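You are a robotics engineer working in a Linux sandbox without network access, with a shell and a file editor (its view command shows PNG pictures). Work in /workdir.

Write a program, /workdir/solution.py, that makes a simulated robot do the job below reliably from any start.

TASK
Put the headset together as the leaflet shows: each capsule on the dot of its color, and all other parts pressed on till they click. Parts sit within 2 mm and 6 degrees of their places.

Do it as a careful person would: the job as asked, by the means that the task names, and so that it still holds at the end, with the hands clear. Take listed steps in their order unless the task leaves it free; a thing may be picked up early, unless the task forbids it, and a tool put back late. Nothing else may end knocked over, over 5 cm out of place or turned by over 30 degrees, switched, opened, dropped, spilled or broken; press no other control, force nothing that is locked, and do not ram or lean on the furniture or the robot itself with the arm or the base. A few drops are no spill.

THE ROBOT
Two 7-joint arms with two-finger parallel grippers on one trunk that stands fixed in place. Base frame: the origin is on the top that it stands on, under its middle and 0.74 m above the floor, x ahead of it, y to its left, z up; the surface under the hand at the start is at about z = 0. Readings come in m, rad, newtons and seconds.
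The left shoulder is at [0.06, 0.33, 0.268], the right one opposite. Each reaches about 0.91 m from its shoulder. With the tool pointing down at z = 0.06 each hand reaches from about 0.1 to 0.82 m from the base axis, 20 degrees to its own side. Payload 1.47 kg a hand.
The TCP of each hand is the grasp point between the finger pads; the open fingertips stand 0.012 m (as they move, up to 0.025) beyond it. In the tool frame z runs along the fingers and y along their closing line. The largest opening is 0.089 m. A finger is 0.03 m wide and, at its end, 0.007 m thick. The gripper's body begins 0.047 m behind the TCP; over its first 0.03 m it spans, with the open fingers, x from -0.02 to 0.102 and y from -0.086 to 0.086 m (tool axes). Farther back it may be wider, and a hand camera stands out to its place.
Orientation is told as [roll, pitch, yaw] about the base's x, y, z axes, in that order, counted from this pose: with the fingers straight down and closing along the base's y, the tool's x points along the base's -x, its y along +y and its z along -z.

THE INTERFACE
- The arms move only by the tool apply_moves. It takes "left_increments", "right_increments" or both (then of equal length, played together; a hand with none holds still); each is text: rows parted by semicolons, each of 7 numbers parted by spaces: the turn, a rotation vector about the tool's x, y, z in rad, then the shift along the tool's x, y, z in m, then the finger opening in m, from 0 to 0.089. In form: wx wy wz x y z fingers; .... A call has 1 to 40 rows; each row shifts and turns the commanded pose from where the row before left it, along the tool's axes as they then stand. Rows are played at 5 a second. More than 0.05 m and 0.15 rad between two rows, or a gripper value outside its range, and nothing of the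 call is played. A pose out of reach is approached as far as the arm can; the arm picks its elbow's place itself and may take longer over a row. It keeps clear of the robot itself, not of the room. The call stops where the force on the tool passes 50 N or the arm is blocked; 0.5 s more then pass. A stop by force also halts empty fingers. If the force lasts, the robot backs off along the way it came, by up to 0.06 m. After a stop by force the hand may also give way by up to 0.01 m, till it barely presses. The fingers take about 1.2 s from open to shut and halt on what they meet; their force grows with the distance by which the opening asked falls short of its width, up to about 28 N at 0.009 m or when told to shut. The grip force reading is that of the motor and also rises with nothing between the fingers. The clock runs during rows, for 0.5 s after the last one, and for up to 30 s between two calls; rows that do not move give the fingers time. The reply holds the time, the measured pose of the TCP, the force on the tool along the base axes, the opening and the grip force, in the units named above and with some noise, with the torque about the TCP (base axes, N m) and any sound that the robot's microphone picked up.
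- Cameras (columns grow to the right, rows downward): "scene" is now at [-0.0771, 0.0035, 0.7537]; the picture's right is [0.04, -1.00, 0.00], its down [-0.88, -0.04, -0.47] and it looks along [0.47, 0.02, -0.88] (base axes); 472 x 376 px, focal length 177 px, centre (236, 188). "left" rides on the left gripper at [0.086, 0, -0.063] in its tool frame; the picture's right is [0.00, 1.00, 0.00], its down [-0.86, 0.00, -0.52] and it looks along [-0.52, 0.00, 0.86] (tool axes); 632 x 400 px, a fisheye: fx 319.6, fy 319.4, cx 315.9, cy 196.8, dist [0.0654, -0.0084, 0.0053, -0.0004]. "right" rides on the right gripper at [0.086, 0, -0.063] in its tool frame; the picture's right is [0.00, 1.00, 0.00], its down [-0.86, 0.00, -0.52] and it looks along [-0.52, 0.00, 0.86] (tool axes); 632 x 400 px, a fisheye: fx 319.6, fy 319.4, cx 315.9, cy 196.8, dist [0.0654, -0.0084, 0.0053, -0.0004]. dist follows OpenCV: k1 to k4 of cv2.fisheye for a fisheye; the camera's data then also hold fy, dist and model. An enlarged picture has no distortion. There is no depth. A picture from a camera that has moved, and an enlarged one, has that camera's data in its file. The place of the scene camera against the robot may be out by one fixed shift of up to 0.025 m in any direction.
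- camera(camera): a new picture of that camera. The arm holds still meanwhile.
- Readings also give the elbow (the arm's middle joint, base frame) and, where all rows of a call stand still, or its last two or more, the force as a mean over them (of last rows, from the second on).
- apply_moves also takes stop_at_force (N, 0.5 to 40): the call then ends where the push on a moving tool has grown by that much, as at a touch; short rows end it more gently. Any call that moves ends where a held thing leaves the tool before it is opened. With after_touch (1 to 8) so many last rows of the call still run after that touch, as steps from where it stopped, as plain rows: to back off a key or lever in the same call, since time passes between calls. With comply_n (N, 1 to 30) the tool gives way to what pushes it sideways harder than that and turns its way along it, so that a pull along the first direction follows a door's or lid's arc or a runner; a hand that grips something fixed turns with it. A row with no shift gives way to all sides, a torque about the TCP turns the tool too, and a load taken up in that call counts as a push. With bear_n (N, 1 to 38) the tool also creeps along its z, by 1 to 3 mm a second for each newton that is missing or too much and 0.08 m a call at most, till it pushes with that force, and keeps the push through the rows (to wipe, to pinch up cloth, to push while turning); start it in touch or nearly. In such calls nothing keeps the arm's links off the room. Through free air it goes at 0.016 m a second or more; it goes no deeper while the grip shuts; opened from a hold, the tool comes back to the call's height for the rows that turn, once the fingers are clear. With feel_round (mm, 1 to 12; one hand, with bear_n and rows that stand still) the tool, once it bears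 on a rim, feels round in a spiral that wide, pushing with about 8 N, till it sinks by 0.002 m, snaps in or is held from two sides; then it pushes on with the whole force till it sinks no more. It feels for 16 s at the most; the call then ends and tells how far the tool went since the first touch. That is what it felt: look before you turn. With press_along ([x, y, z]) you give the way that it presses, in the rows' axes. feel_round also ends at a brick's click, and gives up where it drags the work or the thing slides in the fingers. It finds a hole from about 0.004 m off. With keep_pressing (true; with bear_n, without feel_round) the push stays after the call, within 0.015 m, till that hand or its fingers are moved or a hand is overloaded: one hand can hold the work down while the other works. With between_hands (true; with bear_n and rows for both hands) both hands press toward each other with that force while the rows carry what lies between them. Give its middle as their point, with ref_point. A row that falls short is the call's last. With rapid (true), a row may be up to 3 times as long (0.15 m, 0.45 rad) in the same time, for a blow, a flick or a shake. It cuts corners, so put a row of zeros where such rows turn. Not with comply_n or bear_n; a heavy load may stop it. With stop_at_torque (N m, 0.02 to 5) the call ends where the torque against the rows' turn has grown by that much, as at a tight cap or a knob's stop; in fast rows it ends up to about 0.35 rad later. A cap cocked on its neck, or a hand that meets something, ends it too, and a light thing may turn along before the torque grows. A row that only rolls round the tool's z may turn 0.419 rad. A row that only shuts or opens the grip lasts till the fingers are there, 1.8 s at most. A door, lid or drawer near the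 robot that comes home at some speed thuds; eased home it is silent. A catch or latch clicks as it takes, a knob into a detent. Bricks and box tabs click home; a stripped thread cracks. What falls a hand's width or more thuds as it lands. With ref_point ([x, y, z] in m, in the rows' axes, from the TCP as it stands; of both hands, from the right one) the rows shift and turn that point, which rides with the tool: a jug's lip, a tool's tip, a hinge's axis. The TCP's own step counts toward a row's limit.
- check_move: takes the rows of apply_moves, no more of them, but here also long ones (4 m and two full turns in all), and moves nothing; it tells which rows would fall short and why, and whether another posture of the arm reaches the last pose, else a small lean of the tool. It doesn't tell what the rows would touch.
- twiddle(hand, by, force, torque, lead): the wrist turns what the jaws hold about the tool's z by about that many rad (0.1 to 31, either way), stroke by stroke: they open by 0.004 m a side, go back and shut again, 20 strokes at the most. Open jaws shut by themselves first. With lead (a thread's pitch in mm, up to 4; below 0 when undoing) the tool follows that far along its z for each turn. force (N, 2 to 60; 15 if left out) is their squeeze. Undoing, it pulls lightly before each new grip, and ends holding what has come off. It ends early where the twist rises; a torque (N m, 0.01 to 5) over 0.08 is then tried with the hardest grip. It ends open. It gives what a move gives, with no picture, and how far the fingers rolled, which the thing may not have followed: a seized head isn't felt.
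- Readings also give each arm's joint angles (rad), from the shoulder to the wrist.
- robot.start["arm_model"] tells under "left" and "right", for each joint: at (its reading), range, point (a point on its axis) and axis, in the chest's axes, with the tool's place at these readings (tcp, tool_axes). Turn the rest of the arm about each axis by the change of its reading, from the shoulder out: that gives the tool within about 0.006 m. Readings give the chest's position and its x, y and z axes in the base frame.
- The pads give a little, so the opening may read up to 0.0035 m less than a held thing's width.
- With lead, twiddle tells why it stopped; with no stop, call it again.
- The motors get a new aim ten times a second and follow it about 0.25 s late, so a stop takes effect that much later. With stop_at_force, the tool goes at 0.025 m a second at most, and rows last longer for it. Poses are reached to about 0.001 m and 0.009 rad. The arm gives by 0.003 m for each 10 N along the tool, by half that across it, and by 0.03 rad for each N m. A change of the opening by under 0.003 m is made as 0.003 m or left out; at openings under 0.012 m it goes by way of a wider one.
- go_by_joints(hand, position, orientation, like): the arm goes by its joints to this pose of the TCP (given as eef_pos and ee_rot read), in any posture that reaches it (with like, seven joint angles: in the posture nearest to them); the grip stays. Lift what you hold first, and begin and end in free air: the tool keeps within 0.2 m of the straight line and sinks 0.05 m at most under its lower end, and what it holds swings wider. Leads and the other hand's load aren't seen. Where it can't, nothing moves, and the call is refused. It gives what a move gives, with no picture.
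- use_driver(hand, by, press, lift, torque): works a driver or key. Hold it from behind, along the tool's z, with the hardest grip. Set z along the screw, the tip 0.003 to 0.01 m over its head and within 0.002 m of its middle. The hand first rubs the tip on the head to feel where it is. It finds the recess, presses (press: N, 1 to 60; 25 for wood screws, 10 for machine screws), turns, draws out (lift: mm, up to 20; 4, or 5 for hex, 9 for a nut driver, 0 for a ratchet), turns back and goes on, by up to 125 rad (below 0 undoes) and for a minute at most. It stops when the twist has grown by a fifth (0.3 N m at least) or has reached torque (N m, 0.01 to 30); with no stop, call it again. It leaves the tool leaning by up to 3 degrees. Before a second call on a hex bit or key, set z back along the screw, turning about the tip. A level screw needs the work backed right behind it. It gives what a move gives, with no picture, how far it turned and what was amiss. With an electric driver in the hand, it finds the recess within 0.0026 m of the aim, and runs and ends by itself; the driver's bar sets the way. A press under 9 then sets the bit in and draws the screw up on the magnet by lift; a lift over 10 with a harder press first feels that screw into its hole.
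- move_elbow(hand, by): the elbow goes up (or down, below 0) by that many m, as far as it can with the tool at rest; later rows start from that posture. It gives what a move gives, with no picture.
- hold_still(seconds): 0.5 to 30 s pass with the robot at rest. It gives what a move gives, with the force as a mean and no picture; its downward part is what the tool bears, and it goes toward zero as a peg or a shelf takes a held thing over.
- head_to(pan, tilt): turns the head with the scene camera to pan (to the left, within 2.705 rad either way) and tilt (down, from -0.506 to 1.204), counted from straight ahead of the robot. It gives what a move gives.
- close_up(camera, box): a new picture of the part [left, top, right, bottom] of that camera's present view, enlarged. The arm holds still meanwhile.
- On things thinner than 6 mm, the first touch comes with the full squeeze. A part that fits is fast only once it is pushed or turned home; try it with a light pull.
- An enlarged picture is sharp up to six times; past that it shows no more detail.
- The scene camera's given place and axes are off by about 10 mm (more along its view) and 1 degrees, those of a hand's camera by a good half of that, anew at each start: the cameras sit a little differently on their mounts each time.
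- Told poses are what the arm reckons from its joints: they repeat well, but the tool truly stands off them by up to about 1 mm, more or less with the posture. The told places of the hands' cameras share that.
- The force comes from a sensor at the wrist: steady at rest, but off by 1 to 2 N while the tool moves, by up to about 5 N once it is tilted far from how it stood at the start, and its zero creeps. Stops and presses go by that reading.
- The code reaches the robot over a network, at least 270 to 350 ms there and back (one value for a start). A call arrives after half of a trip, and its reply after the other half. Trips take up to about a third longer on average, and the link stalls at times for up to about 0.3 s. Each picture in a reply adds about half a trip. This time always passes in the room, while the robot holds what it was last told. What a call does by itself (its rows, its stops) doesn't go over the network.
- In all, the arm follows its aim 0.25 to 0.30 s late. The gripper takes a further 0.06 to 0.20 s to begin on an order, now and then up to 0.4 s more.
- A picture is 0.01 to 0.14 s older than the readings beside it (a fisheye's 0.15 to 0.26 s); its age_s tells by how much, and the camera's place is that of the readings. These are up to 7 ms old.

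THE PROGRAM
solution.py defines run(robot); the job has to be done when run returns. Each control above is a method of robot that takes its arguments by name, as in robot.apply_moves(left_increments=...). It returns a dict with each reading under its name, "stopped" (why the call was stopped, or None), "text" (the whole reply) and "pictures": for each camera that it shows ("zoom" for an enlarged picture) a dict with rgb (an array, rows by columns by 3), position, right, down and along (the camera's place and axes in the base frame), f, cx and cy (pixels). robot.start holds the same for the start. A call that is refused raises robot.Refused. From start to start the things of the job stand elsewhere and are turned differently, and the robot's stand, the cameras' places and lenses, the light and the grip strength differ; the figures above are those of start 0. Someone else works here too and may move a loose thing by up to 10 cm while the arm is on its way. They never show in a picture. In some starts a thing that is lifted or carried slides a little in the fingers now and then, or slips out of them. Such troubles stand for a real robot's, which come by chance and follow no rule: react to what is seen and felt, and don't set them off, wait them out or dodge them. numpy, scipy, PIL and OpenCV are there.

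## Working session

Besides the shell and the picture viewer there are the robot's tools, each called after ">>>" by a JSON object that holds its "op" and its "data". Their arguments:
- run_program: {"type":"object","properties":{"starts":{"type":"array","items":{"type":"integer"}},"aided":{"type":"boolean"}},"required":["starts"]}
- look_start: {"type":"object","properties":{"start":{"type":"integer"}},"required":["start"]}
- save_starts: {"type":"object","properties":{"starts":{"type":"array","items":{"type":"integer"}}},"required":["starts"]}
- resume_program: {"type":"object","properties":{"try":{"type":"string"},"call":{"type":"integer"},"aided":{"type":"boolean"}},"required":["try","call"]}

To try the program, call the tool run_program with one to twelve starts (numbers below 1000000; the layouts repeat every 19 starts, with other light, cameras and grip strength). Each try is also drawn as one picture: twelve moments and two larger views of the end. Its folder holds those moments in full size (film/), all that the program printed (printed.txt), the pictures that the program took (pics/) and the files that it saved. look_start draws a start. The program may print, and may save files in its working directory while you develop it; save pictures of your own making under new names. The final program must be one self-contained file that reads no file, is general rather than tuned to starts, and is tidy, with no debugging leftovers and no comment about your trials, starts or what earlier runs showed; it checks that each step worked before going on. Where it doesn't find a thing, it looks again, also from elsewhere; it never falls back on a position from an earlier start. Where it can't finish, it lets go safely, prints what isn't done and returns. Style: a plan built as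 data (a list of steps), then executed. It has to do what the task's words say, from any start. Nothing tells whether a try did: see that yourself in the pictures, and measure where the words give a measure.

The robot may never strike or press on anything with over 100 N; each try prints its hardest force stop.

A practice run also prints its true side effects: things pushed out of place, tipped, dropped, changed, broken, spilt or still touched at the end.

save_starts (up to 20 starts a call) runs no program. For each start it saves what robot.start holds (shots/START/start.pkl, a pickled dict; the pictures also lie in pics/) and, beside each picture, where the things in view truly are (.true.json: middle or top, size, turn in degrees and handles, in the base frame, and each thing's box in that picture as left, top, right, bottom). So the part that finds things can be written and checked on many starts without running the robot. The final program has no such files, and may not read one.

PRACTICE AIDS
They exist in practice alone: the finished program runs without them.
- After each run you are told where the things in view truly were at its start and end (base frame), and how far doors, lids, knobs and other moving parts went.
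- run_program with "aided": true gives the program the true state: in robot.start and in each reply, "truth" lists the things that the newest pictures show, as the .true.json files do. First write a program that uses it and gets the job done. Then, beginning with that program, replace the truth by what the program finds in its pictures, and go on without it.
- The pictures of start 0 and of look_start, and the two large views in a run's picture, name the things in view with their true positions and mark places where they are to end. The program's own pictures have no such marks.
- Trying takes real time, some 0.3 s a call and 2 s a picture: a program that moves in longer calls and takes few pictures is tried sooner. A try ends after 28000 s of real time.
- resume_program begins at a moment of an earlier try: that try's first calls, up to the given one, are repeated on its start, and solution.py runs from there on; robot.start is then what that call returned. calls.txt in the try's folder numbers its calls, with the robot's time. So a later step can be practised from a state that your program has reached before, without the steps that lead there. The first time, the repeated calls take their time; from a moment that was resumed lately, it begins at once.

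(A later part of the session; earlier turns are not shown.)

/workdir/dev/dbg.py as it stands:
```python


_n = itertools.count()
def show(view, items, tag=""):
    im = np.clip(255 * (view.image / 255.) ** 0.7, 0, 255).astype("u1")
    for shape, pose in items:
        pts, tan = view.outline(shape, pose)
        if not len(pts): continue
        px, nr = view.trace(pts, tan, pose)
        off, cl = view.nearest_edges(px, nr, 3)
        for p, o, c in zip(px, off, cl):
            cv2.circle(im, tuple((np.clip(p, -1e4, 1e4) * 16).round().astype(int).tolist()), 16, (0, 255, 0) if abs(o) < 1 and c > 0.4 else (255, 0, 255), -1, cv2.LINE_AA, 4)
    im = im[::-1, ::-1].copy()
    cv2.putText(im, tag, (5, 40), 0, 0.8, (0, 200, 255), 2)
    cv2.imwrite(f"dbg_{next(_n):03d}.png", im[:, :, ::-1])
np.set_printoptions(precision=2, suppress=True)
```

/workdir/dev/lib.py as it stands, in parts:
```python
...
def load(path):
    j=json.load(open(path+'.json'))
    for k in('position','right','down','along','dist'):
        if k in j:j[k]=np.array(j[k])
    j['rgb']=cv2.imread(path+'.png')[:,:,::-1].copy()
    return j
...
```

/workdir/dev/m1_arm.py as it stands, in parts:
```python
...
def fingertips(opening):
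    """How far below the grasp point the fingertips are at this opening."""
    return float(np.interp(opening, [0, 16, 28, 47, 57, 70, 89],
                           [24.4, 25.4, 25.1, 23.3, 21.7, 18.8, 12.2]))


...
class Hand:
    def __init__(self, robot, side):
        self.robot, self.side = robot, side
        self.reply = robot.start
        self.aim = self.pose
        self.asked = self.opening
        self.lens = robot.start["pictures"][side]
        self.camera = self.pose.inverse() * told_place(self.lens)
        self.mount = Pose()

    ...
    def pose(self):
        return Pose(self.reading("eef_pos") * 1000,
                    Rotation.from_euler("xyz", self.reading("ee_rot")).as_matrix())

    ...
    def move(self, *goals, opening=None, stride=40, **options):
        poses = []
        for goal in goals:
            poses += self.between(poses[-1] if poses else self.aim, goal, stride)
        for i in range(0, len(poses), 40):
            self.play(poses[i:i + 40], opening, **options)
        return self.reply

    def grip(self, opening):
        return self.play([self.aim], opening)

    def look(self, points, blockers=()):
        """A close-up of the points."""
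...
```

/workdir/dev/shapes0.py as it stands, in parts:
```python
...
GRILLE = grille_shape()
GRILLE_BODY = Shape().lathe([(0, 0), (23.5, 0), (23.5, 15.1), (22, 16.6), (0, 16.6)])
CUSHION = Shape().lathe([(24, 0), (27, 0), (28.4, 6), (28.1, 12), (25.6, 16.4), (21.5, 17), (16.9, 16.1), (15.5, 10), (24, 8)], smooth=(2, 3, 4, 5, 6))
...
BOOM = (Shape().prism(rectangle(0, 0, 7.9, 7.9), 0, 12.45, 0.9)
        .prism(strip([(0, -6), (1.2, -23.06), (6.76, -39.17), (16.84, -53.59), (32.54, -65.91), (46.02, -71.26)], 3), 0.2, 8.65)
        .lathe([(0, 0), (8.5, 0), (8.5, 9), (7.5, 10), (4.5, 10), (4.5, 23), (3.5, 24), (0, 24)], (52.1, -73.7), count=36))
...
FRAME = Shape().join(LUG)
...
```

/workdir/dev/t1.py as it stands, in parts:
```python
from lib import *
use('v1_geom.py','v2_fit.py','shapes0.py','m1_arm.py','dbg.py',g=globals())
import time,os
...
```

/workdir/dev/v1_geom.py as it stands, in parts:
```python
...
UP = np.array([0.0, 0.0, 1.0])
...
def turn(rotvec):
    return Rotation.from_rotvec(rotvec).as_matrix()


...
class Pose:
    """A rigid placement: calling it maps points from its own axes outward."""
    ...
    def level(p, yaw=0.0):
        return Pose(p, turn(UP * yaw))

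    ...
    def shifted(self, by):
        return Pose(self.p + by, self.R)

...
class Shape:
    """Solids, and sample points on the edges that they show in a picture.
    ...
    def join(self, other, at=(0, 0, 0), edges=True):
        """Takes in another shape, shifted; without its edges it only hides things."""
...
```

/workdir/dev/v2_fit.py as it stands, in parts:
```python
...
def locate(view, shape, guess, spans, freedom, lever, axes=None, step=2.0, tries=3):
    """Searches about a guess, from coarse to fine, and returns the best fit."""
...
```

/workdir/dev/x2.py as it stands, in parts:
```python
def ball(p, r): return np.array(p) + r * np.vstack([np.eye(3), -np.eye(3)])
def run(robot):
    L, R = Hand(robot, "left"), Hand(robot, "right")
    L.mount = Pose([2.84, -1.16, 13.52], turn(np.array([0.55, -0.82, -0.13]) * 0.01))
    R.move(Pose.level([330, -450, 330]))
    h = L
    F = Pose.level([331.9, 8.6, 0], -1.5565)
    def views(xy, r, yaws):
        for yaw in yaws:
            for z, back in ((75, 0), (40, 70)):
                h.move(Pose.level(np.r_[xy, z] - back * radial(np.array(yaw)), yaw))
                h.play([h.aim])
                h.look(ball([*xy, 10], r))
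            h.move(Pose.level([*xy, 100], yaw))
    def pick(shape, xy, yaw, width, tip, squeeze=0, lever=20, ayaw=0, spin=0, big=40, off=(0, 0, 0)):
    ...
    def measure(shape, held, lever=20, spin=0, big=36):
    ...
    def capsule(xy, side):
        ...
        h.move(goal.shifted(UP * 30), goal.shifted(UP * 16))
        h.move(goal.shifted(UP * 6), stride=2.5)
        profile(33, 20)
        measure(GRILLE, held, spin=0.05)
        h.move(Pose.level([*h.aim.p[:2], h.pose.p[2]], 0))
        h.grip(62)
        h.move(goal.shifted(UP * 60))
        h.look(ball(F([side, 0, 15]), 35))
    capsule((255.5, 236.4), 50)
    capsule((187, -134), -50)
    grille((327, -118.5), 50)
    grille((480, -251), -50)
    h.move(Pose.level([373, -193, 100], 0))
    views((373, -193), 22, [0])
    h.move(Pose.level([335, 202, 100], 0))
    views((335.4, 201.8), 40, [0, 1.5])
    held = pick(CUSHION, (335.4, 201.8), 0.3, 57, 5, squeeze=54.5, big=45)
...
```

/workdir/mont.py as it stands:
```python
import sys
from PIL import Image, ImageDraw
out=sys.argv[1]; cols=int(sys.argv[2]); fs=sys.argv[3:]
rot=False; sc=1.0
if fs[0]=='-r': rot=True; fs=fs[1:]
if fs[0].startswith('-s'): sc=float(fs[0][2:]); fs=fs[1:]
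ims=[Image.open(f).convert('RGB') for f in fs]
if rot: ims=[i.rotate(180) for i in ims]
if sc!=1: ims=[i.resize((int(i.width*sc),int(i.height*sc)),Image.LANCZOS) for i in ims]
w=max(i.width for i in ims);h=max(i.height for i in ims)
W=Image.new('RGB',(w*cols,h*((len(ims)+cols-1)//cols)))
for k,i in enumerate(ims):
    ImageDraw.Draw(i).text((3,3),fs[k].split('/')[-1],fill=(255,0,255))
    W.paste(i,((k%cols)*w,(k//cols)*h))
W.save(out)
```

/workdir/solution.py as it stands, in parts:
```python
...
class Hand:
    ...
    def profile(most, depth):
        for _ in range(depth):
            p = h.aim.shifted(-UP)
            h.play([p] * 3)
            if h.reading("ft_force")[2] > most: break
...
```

```bash
cd /workdir; cut -c1-190 runs/008_start0/printed.txt | sed 's/ left p/ p/; s/tilt0.0//' | head -175; python3 mont.py /tmp/m.png 6 -s0.5 runs/008_start0/dbg_0*.png
```

```text
  2.6 right p[ 329.1 -450.7  329.7] err[-0.9 -0.7 -0.3] 06 F[ 0.2 -0.4 -0.3] T[0.06 0.04 0.01] w88.9 g0.0 
  5.7 p[254.8 236.5  75.2] err[-0.7  0.1  0.2] 02 F[0.2 0.  0.1] T[0.01 0.02 0.01] w43.7 g0.0 
part [255.72 236.35  -0.22] 5.922318262984212e-13 0.8770471615081005 306
  7.8 p[255.2 236.9  35.1] err[-0.5  0.5  0. ] 04 F[0.  0.3 0.1] T[-0.04  0.    0.  ] w43.7 g0.1 
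  9.5 p[255.1 237.   35.2] err[-0.6  0.6  0.1] 03 F[0.1 0.2 0.2] T[-0.02  0.02  0.  ] w28.1 g27.8 
  10.8 p[254.6 236.4  95.1] err[-1.1  0.   0. ] 02 F[0.1 0.1 0. ] T[-0.02  0.02  0.  ] w28.1 g28.0 
  13.3 p[377.1 -41.4  80.4] err[-0.5 -0.   0.4] 05 F[ 0.2  0.2 -0.1] T[-0.04  0.02  0.  ] w28.1 g28.1 
frame [331.65   8.28  -0.08] -1.5562032230846363 0.8859342192725574 558
held [  0.47  -0.73 -35.2 ] -> [  0.23  -0.31 -35.43] [-17.07  -0.14  -0.04] 0.8075215673830447 267
  16.7 p[331.8 -40.9  52.7] err[-0.3  0.5  0.3] 04 F[ 0.1  0.1 -0.1] T[-0.01  0.02  0.01] w28.1 g28.2 
  19.8 p[332.1 -41.3  40.1] err[-0.   0.1  1.7] 04 F[ 0.3 -0.1  0.7] T[-0.01  0.04  0.  ] w28.1 g28.2 {'stop_at_force': 4} stopped in row 10 (left hand): the force on the tool ch
  21.3 p[332.1 -41.2  40. ] err[ 0.   0.1 -0.1] 05 F[0.1 0.1 0.1] T[-0.01  0.02  0.01] w41.7 g0.1 
  22.6 p[331.5 -41.  100.6] err[-0.6  0.4  0.2] 04 F[0.1 0.2 0. ] T[-0.03  0.02  0.  ] w41.7 g0.0 
  25.7 p[ 187.8 -133.8   74.8] err[ 0.8  0.2 -0.2] 04 F[0.2 0.  0. ] T[-0.01  0.03  0.  ] w44.5 g0.2 
part [ 188.55 -134.59   -0.13] 1.0137292524494607e-13 0.8580635296365293 306
  28.8 p[ 188.6 -134.9   34.6] err[ 0.  -0.3 -0.5] 04 F[0.4 0.2 0.2] T[-0.03  0.06  0.  ] w44.5 g0.0 
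  30.5 p[ 188.7 -134.9   34.7] err[ 0.1 -0.3 -0.4] 04 F[0.2 0.1 0.4] T[-0.01  0.05  0.  ] w27.7 g27.9 
  31.8 p[ 187.8 -134.    95.1] err[-0.8  0.6  0. ] 04 F[0.2 0.1 0.3] T[-0.01  0.02  0.  ] w27.7 g28.0 
  34.2 p[376.1  59.   81.3] err[-0.1  0.4  1.3] 05 F[ 0.3  0.2 -0.1] T[-0.03  0.03  0.01] w27.7 g28.0 
frame [332.11   8.33   0.17] -1.5550642454501715 0.8287524856577959 647
held [ -0.16   0.27 -34.7 ] -> [  0.16  -0.59 -34.98] [-17.07   0.28  -0.3 ] 0.7935943629241838 265
  37.7 p[331.3  59.1  52.6] err[0.1 0.2 0.3] 05 F[ 0.3  0.2 -0.1] T[-0.02  0.04  0.  ] w27.7 g27.5 
  40.6 p[331.3  58.8  39.7] err[ 0.1 -0.1  1.4] 06 F[-0.1  0.4  2.5] T[-0.02  0.01  0.  ] w27.7 g27.4 {'stop_at_force': 4}
  42.1 p[331.3  58.9  38.8] err[ 0.1 -0.   0.5] 06 F[0.4 0.1 0.2] T[-0.02  0.06  0.  ] w41.7 g0.0 
  43.4 p[331.3  58.9 100.6] err[ 0.1 -0.   0.3] 06 F[ 0.3 -0.1 -0.1] T[0.01 0.04 0.  ] w41.7 g0.0 
  46.9 p[ 327.6 -117.9   74.4] err[ 0.6  0.6 -0.6] 06 F[0.3 0.1 0.1] T[-0.01  0.04  0.01] w62.4 g0.2 
part [ 327.45 -118.84    0.19] 0.31196511538757454 0.8463674274330872 416
  49.2 p[ 327.7 -118.3   29.5] err[0.3 0.5 0.2] 06 F[0.2 0.1 0.3] T[-0.01  0.03  0.  ] w62.4 g0.1 
  51.6 p[ 327.9 -118.3   28.2] err[ 0.5  0.5 -1.1] 06 F[0.1 0.  0.4] T[0.01 0.01 0.  ] w46.0 g27.5 
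  53.1 p[ 327.8 -118.2   88.5] err[ 0.4  0.6 -0.8] 06 F[0.4 0.  0. ] T[0.   0.05 0.  ] w46.0 g27.5 
  54.6 p[377.7 -40.9  79.1] err[ 0.1  0.5 -0.9] 06 F[0.4 0.2 0.1] T[-0.03  0.06  0.01] w46.0 g27.3 
frame [332.57   6.78   0.17] -1.5565360693530697 0.8376517742108848 376
held [ -0.54  -0.68 -28.2 ] -> [ -0.43  -0.65 -28.02] [17.62  0.14 -0.39] 0.8264658568729027 368
goal [333.71 -42.57  37.09]
  58.1 p[334.1 -41.8  52.6] err[ 0.4  0.8 -0.5] 06 F[0.3 0.  0. ] T[-0.01  0.04  0.01] w46.0 g27.5 
  59.8 p[334.  -42.   42.1] err[ 0.3  0.6 -1. ] 06 F[0.2 0.1 0. ] T[-0.02  0.03  0.  ] w46.0 g27.9 
  61.3 p[334.1 -42.   41.2] err[ 0.4  0.6 -0.9] 06 F[0.3 0.2 0.1] T[-0.03  0.04  0.01] w46.0 g27.5 
  62.8 p[334.  -42.   40.1] err[ 0.3  0.6 -1. ] 06 F[0.2 0.1 0.1] T[-0.02  0.03  0.01] w46.0 g27.0 
  64.3 p[334.2 -41.9  39.1] err[ 0.5  0.7 -1. ] 06 F[0.1 0.1 0.2] T[-0.03  0.01  0.01] w46.0 g27.6 
  65.8 p[334.1 -41.9  39.2] err[0.4 0.7 0.1] 06 F[0.1 0.2 0.2] T[-0.03  0.02  0.01] w46.0 g26.8 
  67.3 p[334.4 -42.2  38.8] err[0.7 0.4 0.7] 06 F[-0.1  0.5  2.8] T[-0.01  0.02  0.  ] w46.0 g27.6 
  68.9 p[334.5 -42.4  38.7] err[0.8 0.2 1.6] 06 F[-0.9  1.3  5. ] T[0.02 0.03 0.01] w46.0 g27.5 
  70.5 p[334.6 -42.4  38.7] err[0.9 0.2 2.6] 04 F[-1.2  0.7  6.6] T[0.01 0.06 0.01] w46.0 g27.1 
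  72.0 p[334.6 -42.5  38.8] err[0.9 0.1 3.7] 06 F[-0.4  1.5  8.2] T[0.04 0.06 0.  ] w46.0 g27.6 
  73.5 p[334.6 -42.5  38.7] err[0.9 0.1 4.6] 06 F[-0.9  2.3 10.5] T[0.06 0.08 0.01] w46.0 g27.5 
  75.0 p[334.7 -42.7  38.7] err[ 1.  -0.1  5.6] 06 F[-1.5  3.  12.6] T[0.1  0.1  0.01] w46.0 g27.6 
  76.5 p[334.8 -43.   38.4] err[ 1.1 -0.4  6.3] 06 F[-2.   3.6 14.7] T[0.11 0.1  0.01] w46.0 g27.5 
  78.0 p[335.2 -43.7  38.5] err[ 1.5 -1.1  7.4] 08 F[-2.3  3.9 16.4] T[0.12 0.09 0.01] w45.6 g27.7 
  79.5 p[335.5 -43.9  38. ] err[ 1.8 -1.3  7.9] 07 F[-2.7  3.6 17.3] T[0.11 0.09 0.05] w45.6 g27.4 
  81.1 p[335.6 -43.9  37.2] err[ 1.9 -1.3  8.1] 11 F[-1.7  3.4 16.3] T[0.12 0.01 0.05] w45.6 g26.9  heard: snap ('heard', 'snap')
  82.6 p[335.8 -44.1  37.2] err[ 2.1 -1.5  9.1] 09 F[-3.2  3.9 18.7] T[0.14 0.06 0.06] w45.6 g26.8 
  84.1 p[335.9 -44.3  37.1] err[ 2.2 -1.7 10. ] 11 F[-2.3  4.6 20.3] T[0.17 0.07 0.04] w45.6 g27.1 
  85.5 p[336.  -44.4  37.1] err[ 2.3 -1.8 11. ] 11 F[-2.7  3.7 21.7] T[0.2  0.08 0.06] w45.6 g27.0 
  87.0 p[336.2 -44.7  36.9] err[ 2.5 -2.1 11.8] 11 F[-3.3  4.6 23.9] T[0.21 0.08 0.06] w45.6 g26.9 
  88.5 p[336.4 -44.9  36.9] err[ 2.7 -2.3 12.8] 11 F[-3.9  5.3 26.1] T[0.24 0.1  0.06] w45.6 g26.6 
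  90.0 p[336.6 -45.2  36.9] err[ 2.9 -2.6 13.8] 11 F[-4.4  6.2 28.2] T[0.24 0.13 0.05] w45.6 g27.1 
held [ -0.43  -0.65 -28.02] -> [ -1.08  -0.39 -27.57] [16.7   0.53 -0.18] 0.8239218530754151 367
  92.1 p[334.1 -42.   37. ] err[0.4 0.6 0.1] 07 F[ 0.6 -0.2  2.8] T[-0.08 -0.05 -0.01] w45.6 g26.8 
  93.7 p[334.  -42.2  36.1] err[ 0.3  0.4 -0.8] 03 F[ 0.2 -0.1  0. ] T[0.   0.03 0.  ] w62.0 g0.1 
  95.1 p[333.5 -42.9  96.6] err[-0.2 -0.3 -0.5] 03 F[0.2 0.  0.2] T[-0.01  0.02  0.  ] w62.0 g0.1 
  98.6 p[ 480.3 -251.2   74.4] err[ 0.3 -0.2 -0.6] 06 F[0.3 0.1 0.6] T[-0.02  0.04  0.01] w62.0 g0.1 
part [ 481.59 -251.35    0.82] -0.03241460903918655 0.8383387739331911 416
  100.8 p[ 482.2 -250.7   28.9] err[ 0.6  0.6 -0.4] 05 F[0.1 0.1 0.4] T[-0.03  0.01 -0.01] w62.0 g0.0 
  103.1 p[ 481.9 -250.4   28.7] err[ 0.3  0.9 -0.6] 06 F[ 0.  -0.1  0.4] T[0.01 0.01 0.  ] w46.8 g27.3 
  104.5 p[ 480.9 -250.8   88.4] err[-0.7  0.5 -0.9] 06 F[0.3 0.  0.1] T[0.   0.06 0.  ] w46.8 g27.5 
  108.0 p[376.2  58.1  80.3] err[ 0.  -0.5  0.3] 06 F[ 0.3 -0.1  0. ] T[0.01 0.03 0.  ] w46.8 g27.1 
frame [330.99   7.46  -0.02] -1.5574311659353124 0.7601566365378006 465
held [ -0.42  -1.09 -28.69] -> [ -0.48  -0.45 -28.05] [-1.78  0.14 -0.22] 0.8221401567083403 376
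goal [330.81  57.9   36.93]
  111.7 p[331.6  56.6  53.1] err[ 0.8 -1.3  0.2] 06 F[0.2 0.  0.2] T[0.   0.03 0.  ] w46.8 g26.5 
  113.4 p[331.6  57.9  43. ] err[0.8 0.  0.1] 06 F[0.3 0.1 0.3] T[-0.02  0.05  0.  ] w46.8 g27.3 
  114.9 p[331.7  57.5  42.2] err[ 0.9 -0.4  0.3] 06 F[0.2 0.  0.2] T[0.   0.03 0.  ] w46.8 g26.8 
  116.4 p[331.6  57.5  41. ] err[ 0.8 -0.4  0.1] 06 F[0.2 0.2 0.3] T[-0.02  0.03  0.  ] w46.8 g27.3 
  118.0 p[331.5  57.6  39.8] err[ 0.7 -0.3 -0.1] 06 F[0.4 0.2 0. ] T[-0.03  0.05  0.01] w46.8 g27.3 
  119.5 p[331.5  57.4  39.1] err[ 0.7 -0.5  0.2] 06 F[0.2 0.  0.1] T[0.   0.04 0.  ] w46.8 g27.3 
  121.0 p[331.8  57.2  38.8] err[ 1.  -0.7  0.9] 05 F[ 0.7 -0.2  1.8] T[-0.02  0.06  0.01] w46.8 g27.2 
  122.5 p[331.7  57.3  38.8] err[ 0.9 -0.6  1.9] 06 F[0.2 0.2 3.3] T[0.   0.06 0.  ] w46.8 g27.3 
  124.1 p[331.5  57.1  38.8] err[ 0.7 -0.8  2.9] 07 F[1.1 0.8 5. ] T[0.01 0.06 0.  ] w46.8 g27.1 
  125.6 p[331.8  56.9  38.7] err[ 1.  -1.   3.8] 06 F[-0.8  1.4  7.7] T[0.02 0.1  0.  ] w46.8 g26.9 
  127.2 p[331.9  56.6  38.5] err[ 1.1 -1.3  4.6] 07 F[-0.3  2.7  9.8] T[0.04 0.08 0.  ] w46.8 g27.3 
  128.7 p[332.   56.5  38.4] err[ 1.2 -1.4  5.5] 06 F[-1.1  3.6 12.3] T[0.05 0.1  0.  ] w46.8 g27.6 
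  130.2 p[332.2  56.5  38.4] err[ 1.4 -1.4  6.5] 07 F[-1.7  2.7 14.1] T[0.05 0.14 0.  ] w46.8 g27.1 
  131.7 p[332.7  56.1  38.4] err[ 1.9 -1.8  7.5] 07 F[-2.3  4.2 16.7] T[0.09 0.12 0.  ] w46.8 g26.8 
  133.2 p[332.8  56.   38.3] err[ 2.  -1.9  8.4] 07 F[-3.7  4.3 18.8] T[0.08 0.13 0.01] w46.8 g26.9 
  134.7 p[332.6  56.4  37.3] err[ 1.8 -1.5  8.4] 08 F[-2.3  4.8 18.7] T[0.12 0.09 0.  ] w46.8 g27.0  heard: snap ('heard', 'snap')
  136.2 p[332.7  56.   36.7] err[ 1.9 -1.9  8.8] 06 F[-4.   4.6 20.2] T[0.08 0.13 0.04] w46.8 g27.5 
  137.8 p[332.7  55.9  36.5] err[ 1.9 -2.   9.6] 07 F[-2.5  4.9 20.3] T[0.11 0.11 0.02] w46.8 g27.1 
  139.3 p[333.2  56.2  35.1] err[ 2.4 -1.7  9.2] 07 F[-2.6  5.  21. ] T[0.11 0.1  0.03] w46.8 g27.4 
  140.8 p[333.2  56.   34.4] err[ 2.4 -1.9  9.5] 07 F[-2.6  5.2 21.5] T[0.09 0.11 0.04] w46.8 g27.0 
  142.3 p[333.6  55.9  33.7] err[ 2.8 -2.   9.8] 07 F[-2.7  5.2 21.9] T[0.09 0.11 0.04] w46.8 g26.9 
  143.9 p[333.8  55.8  33.1] err[ 3.  -2.1 10.2] 07 F[-2.7  5.2 22.4] T[0.09 0.12 0.04] w46.8 g27.2 
held [ -0.48  -0.45 -28.05] -> [ -1.5   -0.53 -23.61] [-2.07  0.33 -0.1 ] 0.8017205889160425 370
  145.9 p[331.2  58.   33.2] err[0.4 0.1 0.1] 06 F[0.1 0.2 1.3] T[-0.09 -0.05  0.01] w46.8 g27.0 
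  147.4 p[331.5  56.8  32.9] err[ 0.7 -1.1 -0.2] 06 F[0.3 0.  0.2] T[-0.01  0.04  0.  ] w62.0 g0.1 
  148.7 p[331.1  57.7  97.9] err[ 0.3 -0.2  1. ] 07 F[ 0.1 -0.1  0. ] T[ 0.01  0.   -0.01] w62.0 g0.2 
  152.4 p[ 372.2 -193.3   99.2] err[-0.8 -0.3 -0.8] 06 F[0.3 0.2 0.2] T[-0.03  0.04  0.  ] w62.0 g0.1 
  153.6 p[ 372.9 -193.2   75.1] err[-0.1 -0.2  0.1] 06 F[0.3 0.  0.1] T[-0.01  0.04  0.  ] w62.0 g0.1 
  154.7 p[ 373.  -193.2   75.3] err[ 0.  -0.2  0.3] 06 F[0.3 0.1 0.1] T[-0.02  0.05  0.  ] w62.0 g0.1 
  156.8 p[ 302.7 -192.1   39.8] err[-0.3  0.9 -0.2] 06 F[0.2 0.1 0.3] T[-0.01  0.04  0.  ] w62.0 g0.1 
  157.9 p[ 303.1 -192.2   39.9] err[ 0.1  0.8 -0.1] 06 F[0.3 0.1 0.3] T[-0.02  0.05  0.  ] w62.0 g0.1 
  160.1 p[ 372.3 -193.2   99.3] err[-0.7 -0.2 -0.7] 04 F[0.2 0.1 0.4] T[-0.02  0.03  0.  ] w62.0 g0.1 
  163.2 p[334.9 202.5 101.1] err[-0.1  0.5  1.1] 05 F[0.3 0.1 0.1] T[-0.01  0.05  0.  ] w62.0 g0.1 
  164.3 p[335.4 201.7  75.7] err[ 0.  -0.1  0.7] 04 F[0.1 0.2 0.1] T[-0.04  0.02  0.01] w62.0 g0.1 
  165.4 p[335.5 201.7  76. ] err[ 0.1 -0.1  1. ] 06 F[0.2 0.1 0.3] T[-0.02  0.03  0.01] w62.0 g0.0 
  167.4 p[265.5 203.   40.6] err[0.1 1.2 0.6] 08 F[0.2 0.2 0.1] T[-0.03  0.03  0.  ] w62.0 g0.1 
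  168.4 p[265.8 203.   40.8] err[0.4 1.2 0.8] 06 F[0.1 0.2 0.4] T[-0.03  0.02  0.01] w62.0 g0.2 
  170.6 p[335.2 202.2 100.8] err[-0.2  0.4  0.8] 04 F[0.1 0.  0.3] T[0.   0.01 0.  ] w62.0 g0.1 
  174.4 p[335.4 201.9  75.5] err[0.  0.1 0.5] 03 F[0.2 0.1 0.4] T[-0.02  0.04  0.01] w62.0 g0.1 
  175.6 p[335.4 201.9  75.5] err[0.  0.1 0.5] 03 F[0.1 0.1 0.3] T[-0.02  0.02  0.  ] w62.0 g0.1 
  178.3 p[330.6 132.6  40. ] err[0.2 0.6 0. ] 03 F[ 0.3 -0.2  0.2] T[0.02 0.03 0.  ] w62.0 g0.0 
  180.2 p[330.4 132.3  40. ] err[-0.   0.3  0. ] 03 F[0.2 0.  0.2] T[-0.01  0.03  0.  ] w62.0 g0.1 
  182.3 p[334.6 202.2 100.5] err[-0.8  0.4  0.5] 00 F[0.1 0.3 0.1] T[-0.03  0.02  0.  ] w62.0 g0.1 
  185.6 p[335.  201.4  75.5] err[-0.4 -0.4  0.5] 04 F[-0.1  0.   0.3] T[ 0.   -0.02  0.01] w72.9 g0.0 
part [335.62 201.54   0.15] -2.2303193236235528e-13 0.41251481799643985 178
  187.7 p[335.5 200.9  27.4] err[-0.1 -0.6  0.7] 03 F[0.  0.2 0.3] T[-0.04  0.    0.  ] w72.9 g0.1 
  189.3 p[335.8 201.1  27.9] err[ 0.2 -0.4  1.2] 03 F[-0.4  1.3  2.8] T[-0.05 -0.02  0.01] w55.4 g3.0 
  190.8 p[334.6 201.4  87.3] err[-1.  -0.1  0.6] 03 F[0.2 0.  0. ] T[0.   0.02 0.  ] w55.0 g1.5 
held [ -0.09   0.42 -27.9 ] -> [  0.94  -0.56 -28.94] [-17.13  -0.39   0.25] 0.4733184057612915 170
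  194.1 p[387.1 -42.2  94.9] err[-0.5 -0.8 -0.1] 05 F[-0.1  0.   0.1] T[-0.01 -0.01  0.  ] w54.2 g1.4 
frame [332.56   6.7    0.02] -1.556359671113854 0.6579489709760608 60
held [  0.94  -0.56 -28.94] -> [  0.52  -0.   -29.74] [-17.13  -0.48   0.26] 0.5106637670238889 164
goal [332.76 -43.29  55.26]
  197.6 p[331.6 -43.7  62.6] err[-1.2 -0.4 -0.7] 03 F[0.  0.1 0.1] T[-0.02  0.    0.  ] w54.2 g1.0 
  199.1 p[331.9 -43.5  56.7] err[-0.9 -0.2 -0.6] 03 F[0.  0.  0.2] T[0. 0. 0.] w54.2 g0.9 
  200.7 p[331.9 -43.2  55.8] err[-0.9  0.1 -0.5] 03 F[0.  0.  0.2] T[0. 0. 0.] w54.2 g1.0 
  202.2 p[331.6 -43.4  54.6] err[-1.2 -0.1 -0.7] 03 F[-0.1 -0.1  0.2] T[ 0.02 -0.02  0.  ] w54.2 g1.3 
  203.7 p[331.6 -43.1  53.7] err[-1.2  0.2 -0.6] 03 F[0.  0.  0.2] T[0. 0. 0.] w56.2 g4.6 
  205.2 p[331.7 -43.4  52.7] err[-1.1 -0.1 -0.6] 03 F[-0.1  0.   0.3] T[ 0.01 -0.01  0.  ] w56.2 g4.7 
  206.7 p[331.8 -43.5  52. ] err[-1.  -0.2 -0.3] 03 F[ 0.1 -0.1  0.7] T[ 0.02 -0.02  0.  ] w56.2 g5.0 
  208.2 p[331.9 -43.4  51.5] err[-0.9 -0.1  0.2] 04 F[-0.2  0.3  2.1] T[ 0.06 -0.02  0.01] w56.2 g5.5 
  209.8 p[331.9 -43.2  49.9] err[-0.9  0.1 -0.4] 03 F[0.1 0.  0.4] T[0.   0.02 0.  ] w56.2 g4.5 
  211.4 p[332.  -43.4  49.4] err[-0.8 -0.1  0.1] 03 F[0.1 0.  1.4] T[-0.02  0.    0.  ] w56.2 g5.2 
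  212.9 p[331.8 -43.7  48.6] err[-1.  -0.4  0.3] 03 F[-0.1  0.1  1.9] T[-0.01 -0.01  0.  ] w56.2 g5.2 
  214.4 p[332.  -43.9  48.5] err[-0.8 -0.6  1.2] 03 F[-0.7  1.2  5. ] T[0.01 0.   0.  ] w56.2 g5.1 
  215.9 p[332.4 -44.1  47.9] err[-0.4 -0.8  1.6] 03 F[-0.9  1.4  6.1] T[0.02 0.02 0.  ] w56.2 g5.6 
  218.5 p[332.3 -44.   47.9] err[-0.5 -0.7  1.6] 03 F[0.  0.1 0.4] T[-0.02  0.    0.  ] w69.8 g0.0 
  219.6 p[331.3 -43.4  84.2] err[-1.5 -0.1 -1.1] 03 F[ 0.  -0.1  0.2] T[0.02 0.   0.  ] w69.8 g0.0 
  222.0 p[331.5 -43.8  84.2] err[-1.3 -0.5 -1.1] 03 F[ 0.  -0.1  0.4] T[0.01 0.01 0.  ] w35.9 g0.0 
  223.7 p[332.6 -43.8  68.2] err[-0.7 -0.5 -0.2] 04 F[-0.1  0.   0.3] T[ 0.   -0.02  0.  ] w35.9 g0.0 
  225.3 p[332.3 -43.4  66.9] err[-1.  -0.1 -0.5] 04 F[-0.1  0.   0.4] T[-0.01 -0.01  0.01] w35.9 g0.0 
  226.8 p[332.3 -43.4  66.2] err[-1.  -0.1 -0.2] 03 F[0.  0.  0.4] T[-0.01  0.    0.  ] w35.9 g0.1 
  228.3 p[332.7 -43.4  65. ] err[-0.6 -0.1 -0.4] 03 F[-0.1  0.1  0.4] T[-0.01 -0.01  0.01] w35.9 g0.1 
  229.8 p[332.5 -43.2  63.7] err[-0.8  0.1 -0.7] 03 F[-0.1  0.   0.5] T[ 0.   -0.02  0.01] w35.9 g0.0 
  231.3 p[332.5 -43.4  62.8] err[-0.8 -0.1 -0.6] 03 F[ 0.  -0.1  0.4] T[0.   0.01 0.  ] w35.9 g0.0 
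  232.8 p[332.6 -43.6  61.9] err[-0.7 -0.3 -0.5] 03 F[ 0.  -0.1  0.4] T[ 0.   -0.01  0.01] w35.9 g0.0 
  234.4 p[332.8 -43.8  61.6] err[-0.5 -0.5  0.2] 03 F[ 0.  -0.1  2.2] T[-0.02 -0.01  0.01] w35.9 g0.1 
  235.9 p[332.8 -43.8  61.6] err[-0.5 -0.5  1.2] 03 F[-0.1  0.1  3.2] T[0.   0.02 0.01] w35.9 g0.2 
  237.4 p[332.9 -44.   61.5] err[-0.4 -0.7  2.1] 03 F[-0.7  0.9  5.3] T[0.01 0.02 0.  ] w35.9 g0.2 
  238.9 p[332.8 -44.2  61.1] err[-0.5 -0.9  2.7] 03 F[-1.3  1.5  7.4] T[0.06 0.03 0.01] w35.9 g1.2 
  240.6 p[333.  -44.1  61.1] err[-0.3 -0.8  3.7] 03 F[-1.7  1.   9.1] T[0.07 0.06 0.  ] w35.9 g0.7 
  242.1 p[333.  -44.5  61. ] err[-0.3 -1.2  4.6] 04 F[-1.   2.7 11. ] T[0.12 0.05 0.  ] w36.3 g2.3 
  243.6 p[333.1 -44.7  60.9] err[-0.2 -1.4  5.5] 03 F[-2.8  2.5 13.1] T[0.12 0.1  0.02] w36.7 g2.2 
  245.1 p[333.2 -44.7  61. ] err[-0.1 -1.4  6.6] 04 F[-2.1  3.  14.6] T[0.16 0.07 0.01] w36.7 g3.0 
  246.6 p[333.3 -45.   60.9] err[ 0.  -1.7  7.5] 03 F[-2.3  3.6 16.6] T[0.19 0.12 0.02] w37.1 g3.1 
  248.1 p[333.1 -44.6  60.4] err[-0.2 -1.3  8. ] 04 F[-2.9  3.1 17. ] T[0.21 0.09 0.02] w36.7 g2.7  heard: snap ('heard', 'snap')
  249.6 p[333.2 -45.   60.3] err[-0.1 -1.7  8.9] 06 F[-2.9  4.4 18.9] T[0.26 0.12 0.03] w37.1 g3.5 
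  251.2 p[333.4 -45.1  60.3] err[ 0.1 -1.8  9.9] 05 F[-3.4  3.7 20.5] T[0.3  0.14 0.05] w37.1 g3.8 
  252.7 p[333.6 -45.4  60. ] err[ 0.3 -2.1 10.6] 06 F[-3.9  4.1 22.4] T[0.35 0.15 0.05] w37.4 g3.9 
  254.1 p[333.8 -45.7  59.9] err[ 0.5 -2.4 11.5] 08 F[-4.3  4.8 24.3] T[0.4  0.16 0.05] w37.4 g4.9 
  255.7 p[333.9 -46.2  59.8] err[ 0.6 -2.9 12.4] 08 F[-4.9  5.5 26.3] T[0.47 0.17 0.05] w37.8 g5.3 
  257.1 p[334.1 -46.4  59.8] err[ 0.8 -3.1 13.4] 08 F[-5.2  4.9 28. ] T[0.49 0.21 0.05] w37.8 g5.2 
  258.7 p[334.2 -46.6  59.7] err[ 0.9 -3.3 14.3] 09 F[-4.2  5.3 29.2] T[0.54 0.19 0.05] w37.8 g4.8 
  260.3 p[334.6 -47.   59.8] err[ 1.3 -3.7 15.4] 10 F[-4.5  5.9 31. ] T[0.6  0.22 0.05] w37.8 g5.9 
  261.8 p[334.7 -47.1  59.8] err[ 1.4 -3.8 16.4] 09 F[-5.   5.2 32.7] T[0.62 0.24 0.05] w37.8 g5.8 
  263.2 p[334.9 -47.4  59.8] err[ 1.6 -4.1 17.4] 10 F[-5.5  5.7 34.3] T[0.68 0.26 0.05] w38.2 g6.7 
  264.6 p[331.2 -43.8  95. ] err[-1.6 -0.5 -0.3] 03 F[0.  0.  0.1] T[0.   0.01 0.  ] w35.9 g0.0  stopped in row 2 (left hand): the held thing left the tool; the commanded pose is
```

View /tmp/m.png

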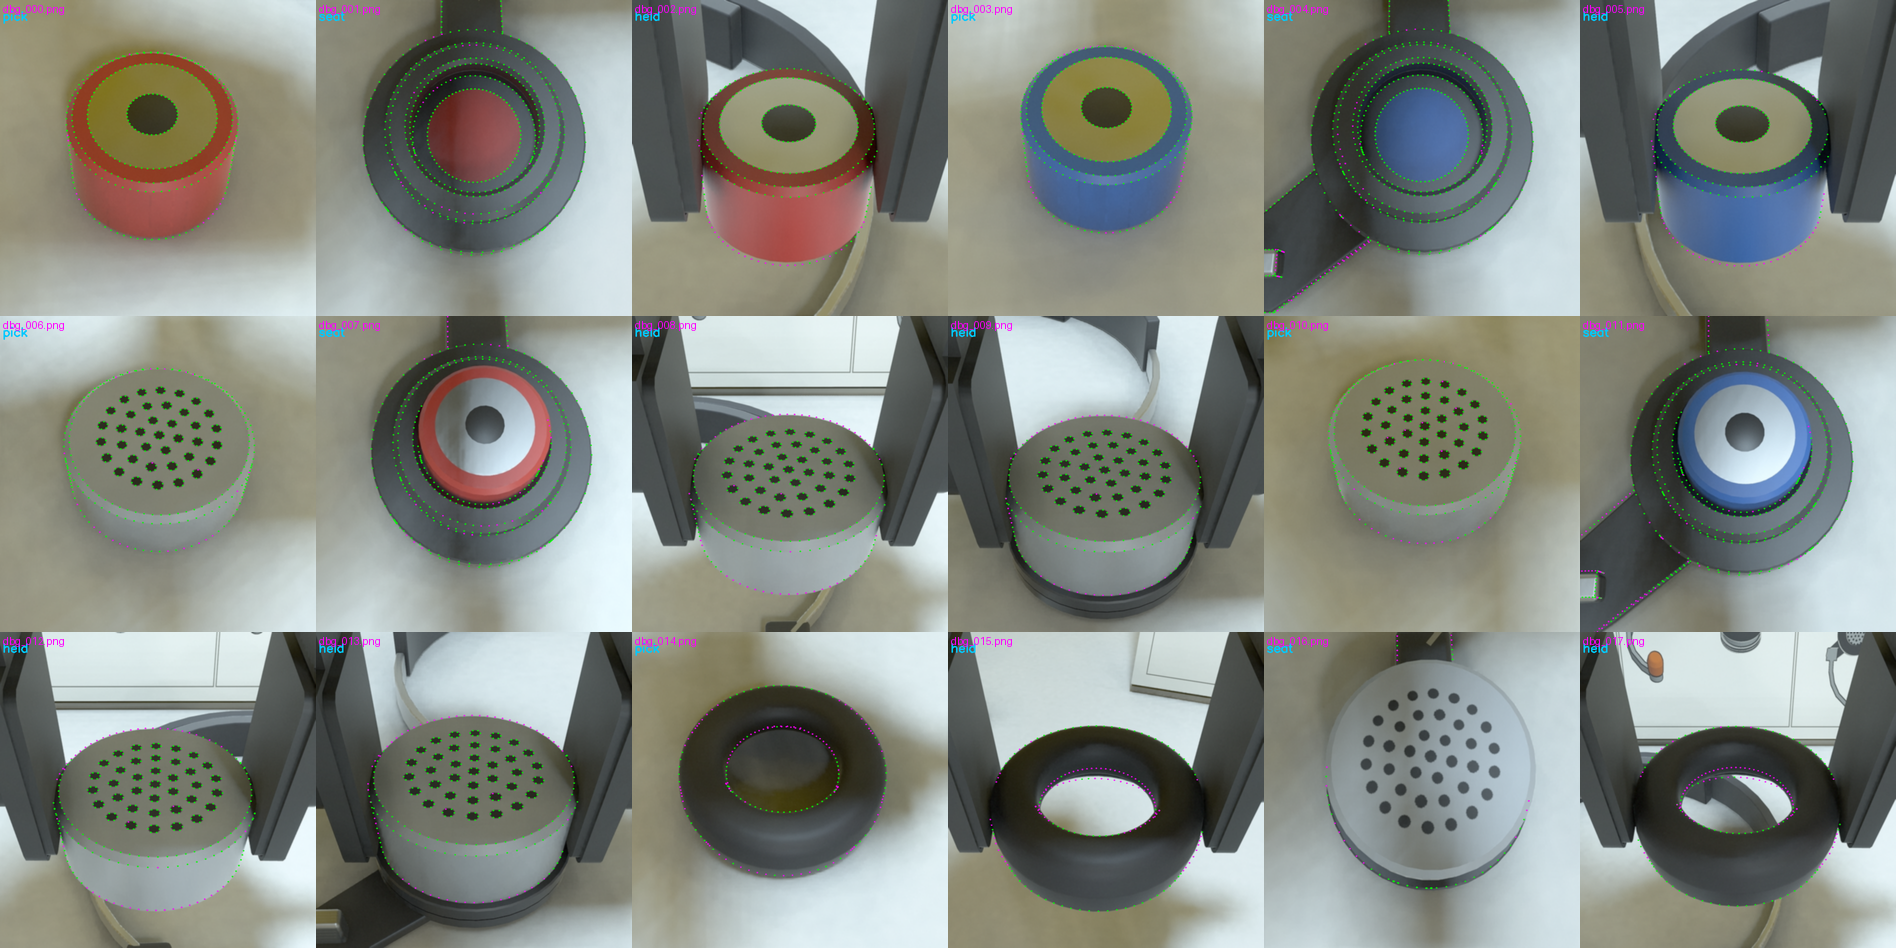

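```bash
cd /workdir/dev
python3 -c "
import pickle;p=pickle.load(open('par_all.pkl','rb'));print({k:round(float(v),2) for k,v in p.items() if k[0] in 'BbUu'})"; tail -3 ../runs/008_start0/calls.txt
python3 - <<'E'
s=open('m1_arm.py').read()
s=s.replace('''self.lens = robot.start["pictures"][side]''','''self.lens = robot.camera(camera=side)["pictures"][side]''')
open('m1_arm.py','w').write(s)
s=open('x2.py').read()
i=s.index("    capsule((255.5")
s=s[:i].replace("    R.move(Pose.level([330, -450, 330]))\n","").replace("F = Pose.level([331.9, 8.6, 0], -1.5565)","F = Pose.level([330, 6, 0], -1.525)")
s+='''
    h.move(Pose.level([330, 0, 120], 0))
    held = pick(CUSHION, (160, -242), -0.8, 57, 5, squeeze=54.5, big=45)
    S = Shape().join(FRAME).join(GRILLE, (-50, 0, 9))
    seat = F([-50, 0, 9])
    h.move(Pose.level([seat[0] + 55, seat[1], 95], 0))
    v = h.look(ball(seat + UP * 10, 35), [(CUSHION, h.pose * held)])
    f = locate(v, GRILLE, Pose(seat), [4, 4, 0, 0, 0, 0.53], [5, 5, 0.5, 0, 0, 0.2], 14)
    print("grille", f.pose.p, f.quality); show(v, [(GRILLE, f.pose)], "seat")
    held = measure(CUSHION, held, big=40)
    goal = Pose.level(f.pose.p + UP * 10 - held.p, 0)
    h.move(goal.shifted(UP * 20), goal.shifted(UP * 10))
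    h.move(goal.shifted(-UP * 3), stride=1.5, stop_at_force=4)
    h.grip(66)
    h.move(goal.shifted(UP * 30))
    h.move(Pose.level([*f.pose.p[:2], 41 + fingertips(36)], 0), opening=36)
    h.move(Pose.level([*f.pose.p[:2], 36 + fingertips(36) - 16], 0), stride=1.5, stop_at_force=22)
    h.move(goal.shifted(UP * 40))
    h.move(goal.shifted(UP * 40))
    h.look(ball(F([-50, 0, 25]), 40))
    held = pick(BOOM, (BX, BY), 0, 16, 2, lever=50, ayaw=BA, spin=0.05, big=62, off=(0, -17, 0))
'''
open('x3.py','w').write(s)
E
```

```text
{'b_a': 7.93, 'b_b': 7.92, 'b_h': 12.46, 'b_w': 2.98, 'b_z0': 0.27, 'b_z1': 8.64, 'b_tz': 0.0, 'b_R': 8.48, 'b_h1': 8.94, 'b_R2': 7.48, 'b_h2': 9.98, 'b_r': 4.48, 'b_h3': 22.96, 'b_r2': 3.48, 'b_h4': 24.0, 'b_px': 52.11, 'b_py': -73.69, 'Bx': 533.64, 'By': 379.53, 'Bz': 0.0, 'Ba': -144.52, 'b_x0': 0.01, 'b_y0': -6.01, 'b_x1': 1.2, 'b_y1': -23.06, 'b_x2': 6.76, 'b_y2': -39.17, 'b_x3': 16.84, 'b_y3': -53.59, 'b_x4': 32.54, 'b_y4': -65.91, 'b_x5': 46.02, 'b_y5': -71.26, 'u_r0': 24.0, 'u_z0': 0.0, 'u_r1': 27.05, 'u_z1': 0.0, 'u_r2': 28.43, 'u_z2': 6.0, 'u_r3': 28.13, 'u_z3': 12.02, 'u_r4': 25.64, 'u_z4': 16.39, 'u_r5': 21.5, 'u_z5': 17.0, 'u_r6': 16.86, 'u_z6': 16.1, 'u_r7': 15.47, 'u_z7': 10.0, 'u_r8': 24.0, 'u_z8': 8.0, 'Ux': 335.37, 'Uy': 201.76, 'Uz': 0.0, 'Ua': 0.0}
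172 263.2 s apply_moves
173 264.6 s apply_moves
174 265.0 s close_up
```

```bash
cd /workdir/dev; sed -i 's/(BX, BY)/(533.6, 379.5)/; s/ayaw=BA/ayaw=-1.445/' x3.py; cat >> x3.py <<'E'
    held = measure(BOOM, held, lever=50, spin=0.03, big=55)
    S = Shape().join(FRAME)
    for x in (-50, 50): S.join(GRILLE_BODY, (x, 0, 9), False).join(CUSHION, (x, 0, 19), False)
    peg = F([-84, -27, 3])
    def hand_for(block): return Pose.level(block.p - turn(UP * (block.yaw - held.yaw)) @ held.p, block.yaw - held.yaw)
    g = hand_for(Pose.level(peg, F.yaw))
    h.move(Pose.level([*h.aim.p[:2], 120], h.aim.yaw), g.shifted([0, 20, 95]), g.shifted([0, 20, 45]))
    v = h.look(ball(F([-76, -20, 3]), 28), [(BOOM, h.pose * held)])
    f = locate(v, S, F, [5, 5, 0, 0, 0, 0.03], [5, 5, 0.5, 0, 0, 0.05], 60)
    print("frame", f.pose.p, f.pose.yaw, f.quality, f.count); show(v, [(S, f.pose)], "seat")
    held = measure(BOOM, held, lever=50, spin=0.03, big=55)
    goal = hand_for(Pose.level(f.pose([-84, -27, 3]), f.pose.yaw))
    print("goal", goal.p, goal.yaw)
    h.move(goal.shifted(UP * 35), goal.shifted(UP * 14))
    h.move(goal.shifted(UP * 9), stride=2)
    h.look(ball(peg, 25))
    profile(22, 22)
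    h.look(ball(peg, 25))
    measure(BOOM, held, lever=50, spin=0.03, big=55)
    h.move(Pose.level([*h.aim.p[:2], h.pose.p[2]], h.aim.yaw))
    h.grip(21)
    h.move(goal.shifted(UP * 60))
    h.move(goal.shifted(UP * 60))
    g = f.pose * Pose([-84, -27, 3])
    v = h.look(ball(g([26, -37, 8]), 62))
    f = locate(v, BOOM, g, [3, 3, 3, 0, 0, 0.03], [5, 5, 5, 0.05, 0.05, 0.05], 50, step=1)
    print("boom", f.pose.p, Rotation.from_matrix(f.pose.R).as_euler("zyx", degrees=True), f.quality); show(v, [(BOOM, f.pose)], "boom")
E
cat v1_geom.py v2_fit.py shapes0.py m1_arm.py dbg.py x3.py > ../solution.py
```

```text
(no output)
```

>>> {"op": "resume_program", "data": {"try": "008_start0", "call": 174}}

```text
start 0: the program ran to its end; ended at 359 s after 61 calls; force stops 0; side effects: none; picture: runs/009_start0/film.png
truly, at the start (base frame, m): headset frame middle [0.395, 0.019, 0.009], turned -89.0 degrees; blue speaker capsule middle [0.187, -0.134, 0.009], turned 113.0 degrees; red speaker capsule middle [0.255, 0.237, 0.009], turned 66.0 degrees; speaker grille middle [0.327, -0.118, 0.008], turned 78.0 degrees; ear cushion middle [0.335, 0.202, 0.008], turned -130.0 degrees; speaker grille middle [0.48, -0.251, 0.008], turned -62.0 degrees; ear cushion middle [0.16, -0.242, 0.008], turned -151.0 degrees; microphone boom middle [0.5, 0.349, 0.012], turned -83.0 degrees; foam windscreen middle [0.373, -0.193, 0.012], turned 4.0 degrees; headset leaflet middle [0.622, 0.022, 0.133], turned -90.0 degrees
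truly, at the end (base frame, m): headset frame middle [0.394, 0.017, 0.009], turned -87.0 degrees; speaker grille middle [0.332, -0.044, 0.018], turned 77.0 degrees; ear cushion middle [0.332, -0.044, 0.027], turned -144.0 degrees; speaker grille middle [0.328, 0.056, 0.018], turned -61.0 degrees; ear cushion middle [0.16, -0.242, 0.008], turned -151.0 degrees; microphone boom middle [0.5, 0.349, 0.012], turned -83.0 degrees; foam windscreen middle [0.373, -0.193, 0.012], turned 4.0 degrees; headset leaflet middle [0.622, 0.022, 0.133], turned -90.0 degrees
T[-0.01  0.    0.01] w0.0 g22.5  stops so far: 1 ('stops so far', 1)
  335.3 left p[268.3 134.7 106.2] err[-3.9 17.8 39.2] tilt0.002 F[-0.2  0.   0.5] T[-0.02 -0.03  0.  ] w0.0 g23.0  stops so far: 1 ('stops so far', 1)
  336.9 left p[268.4 134.7 105.3] err[-3.8 17.8 39.3] tilt0.002 F[ 0.  -0.1  0.4] T[0.   0.   0.01] w0.0 g23.0  stops so far: 1 ('stops so far', 1)
  338.4 left p[268.3 134.7 104.2] err[-3.9 17.8 39.2] tilt0.002 F[-0.2  0.   0.3] T[-0.01 -0.04  0.01] w0.0 g22.4  stops so far: 1 ('stops so far', 1)
  340.0 left p[268.5 134.7 103.1] err[-3.7 17.8 39.1] tilt0.002 F[0.  0.1 0.3] T[-0.02 -0.01  0.01] w0.0 g22.6  stops so far: 1 ('stops so far', 1)
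  341.5 left p[268.3 134.6 102.2] err[-3.9 17.7 39.2] tilt0.002 F[-0.2  0.2  0.3] T[-0.04 -0.03  0.  ] w0.0 g22.9  stops so far: 1 ('stops so far', 1)
  343.1 left p[268.4 134.6 101.2] err[-3.8 17.7 39.2] tilt0.002 F[-0.2  0.1  0.3] T[-0.03 -0.03  0.01] w0.0 g22.7  stops so far: 1 ('stops so far', 1)
  344.5 left p[268.3 134.6  99.9] err[-3.9 17.7 38.9] tilt0.002 F[-0.1  0.1  0.4] T[-0.03 -0.02  0.  ] w0.0 g23.3  stops so far: 1 ('stops so far', 1)
  346.1 left p[268.4 134.5  98.9] err[-3.8 17.6 38.9] tilt0.002 F[-0.1  0.   0.4] T[-0.01 -0.01  0.01] w0.0 g22.6  stops so far: 1 ('stops so far', 1)
  347.6 left p[268.4 134.5  98. ] err[-3.8 17.6 39. ] tilt0.002 F[-0.2 -0.1  0.4] T[ 0.   -0.03  0.  ] w0.0 g22.6  stops so far: 1 ('stops so far', 1)
  349.2 left p[268.5 134.5  97.2] err[-3.7 17.6 39.2] tilt0.002 F[-0.2 -0.1  0.4] T[ 0.   -0.03  0.  ] w0.0 g22.6  stops so far: 1 ('stops so far', 1)
  350.7 left p[268.4 134.7  95.9] err[-3.8 17.8 38.9] tilt0.002 F[-0.2  0.   0.4] T[ 0.   -0.04  0.  ] w0.0 g23.0  stops so far: 1 ('stops so far', 1)
held [ 28.95 -27.96 -66.87] -> [ 21.63 -27.78 -61.13] [-85.33 -12.72   0.19] 0.11130892199735978 346
  354.5 left p[268.3 134.1 135.3] err[-3.9 17.2 39.4] tilt0.003 F[-0.1  0.   0.3] T[-0.01 -0.02  0.  ] w0.0 g22.9  stops so far: 1 ('stops so far', 1)
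  356.0 left p[268.2 134.1 135.1] err[-4.  17.2 39.2] tilt0.000 F[-0.1 -0.1  0. ] T[ 0.01 -0.01  0.  ] w20.7 g0.0  stops so far: 1 ('stops so far', 1)
  357.1 left p[268.2 134.7 169.4] err[-4.  17.8 39.4] tilt0.003 F[-0.1 -0.2  0.4] T[ 0.03 -0.02  0.01] w20.7 g0.0  stops so far: 1 ('stops so far', 1)
  358.2 left p[268.2 134.7 169.4] err[-4.  17.8 39.4] tilt0.000 F[-0.1  0.   0.4] T[ 0.   -0.02  0.  ] w20.7 g0.1  stops so far: 1 ('stops so far', 1)
boom [300.84  87.66   0.18] [-87.8    0.48  -0.16] 0.11712202587544096
```

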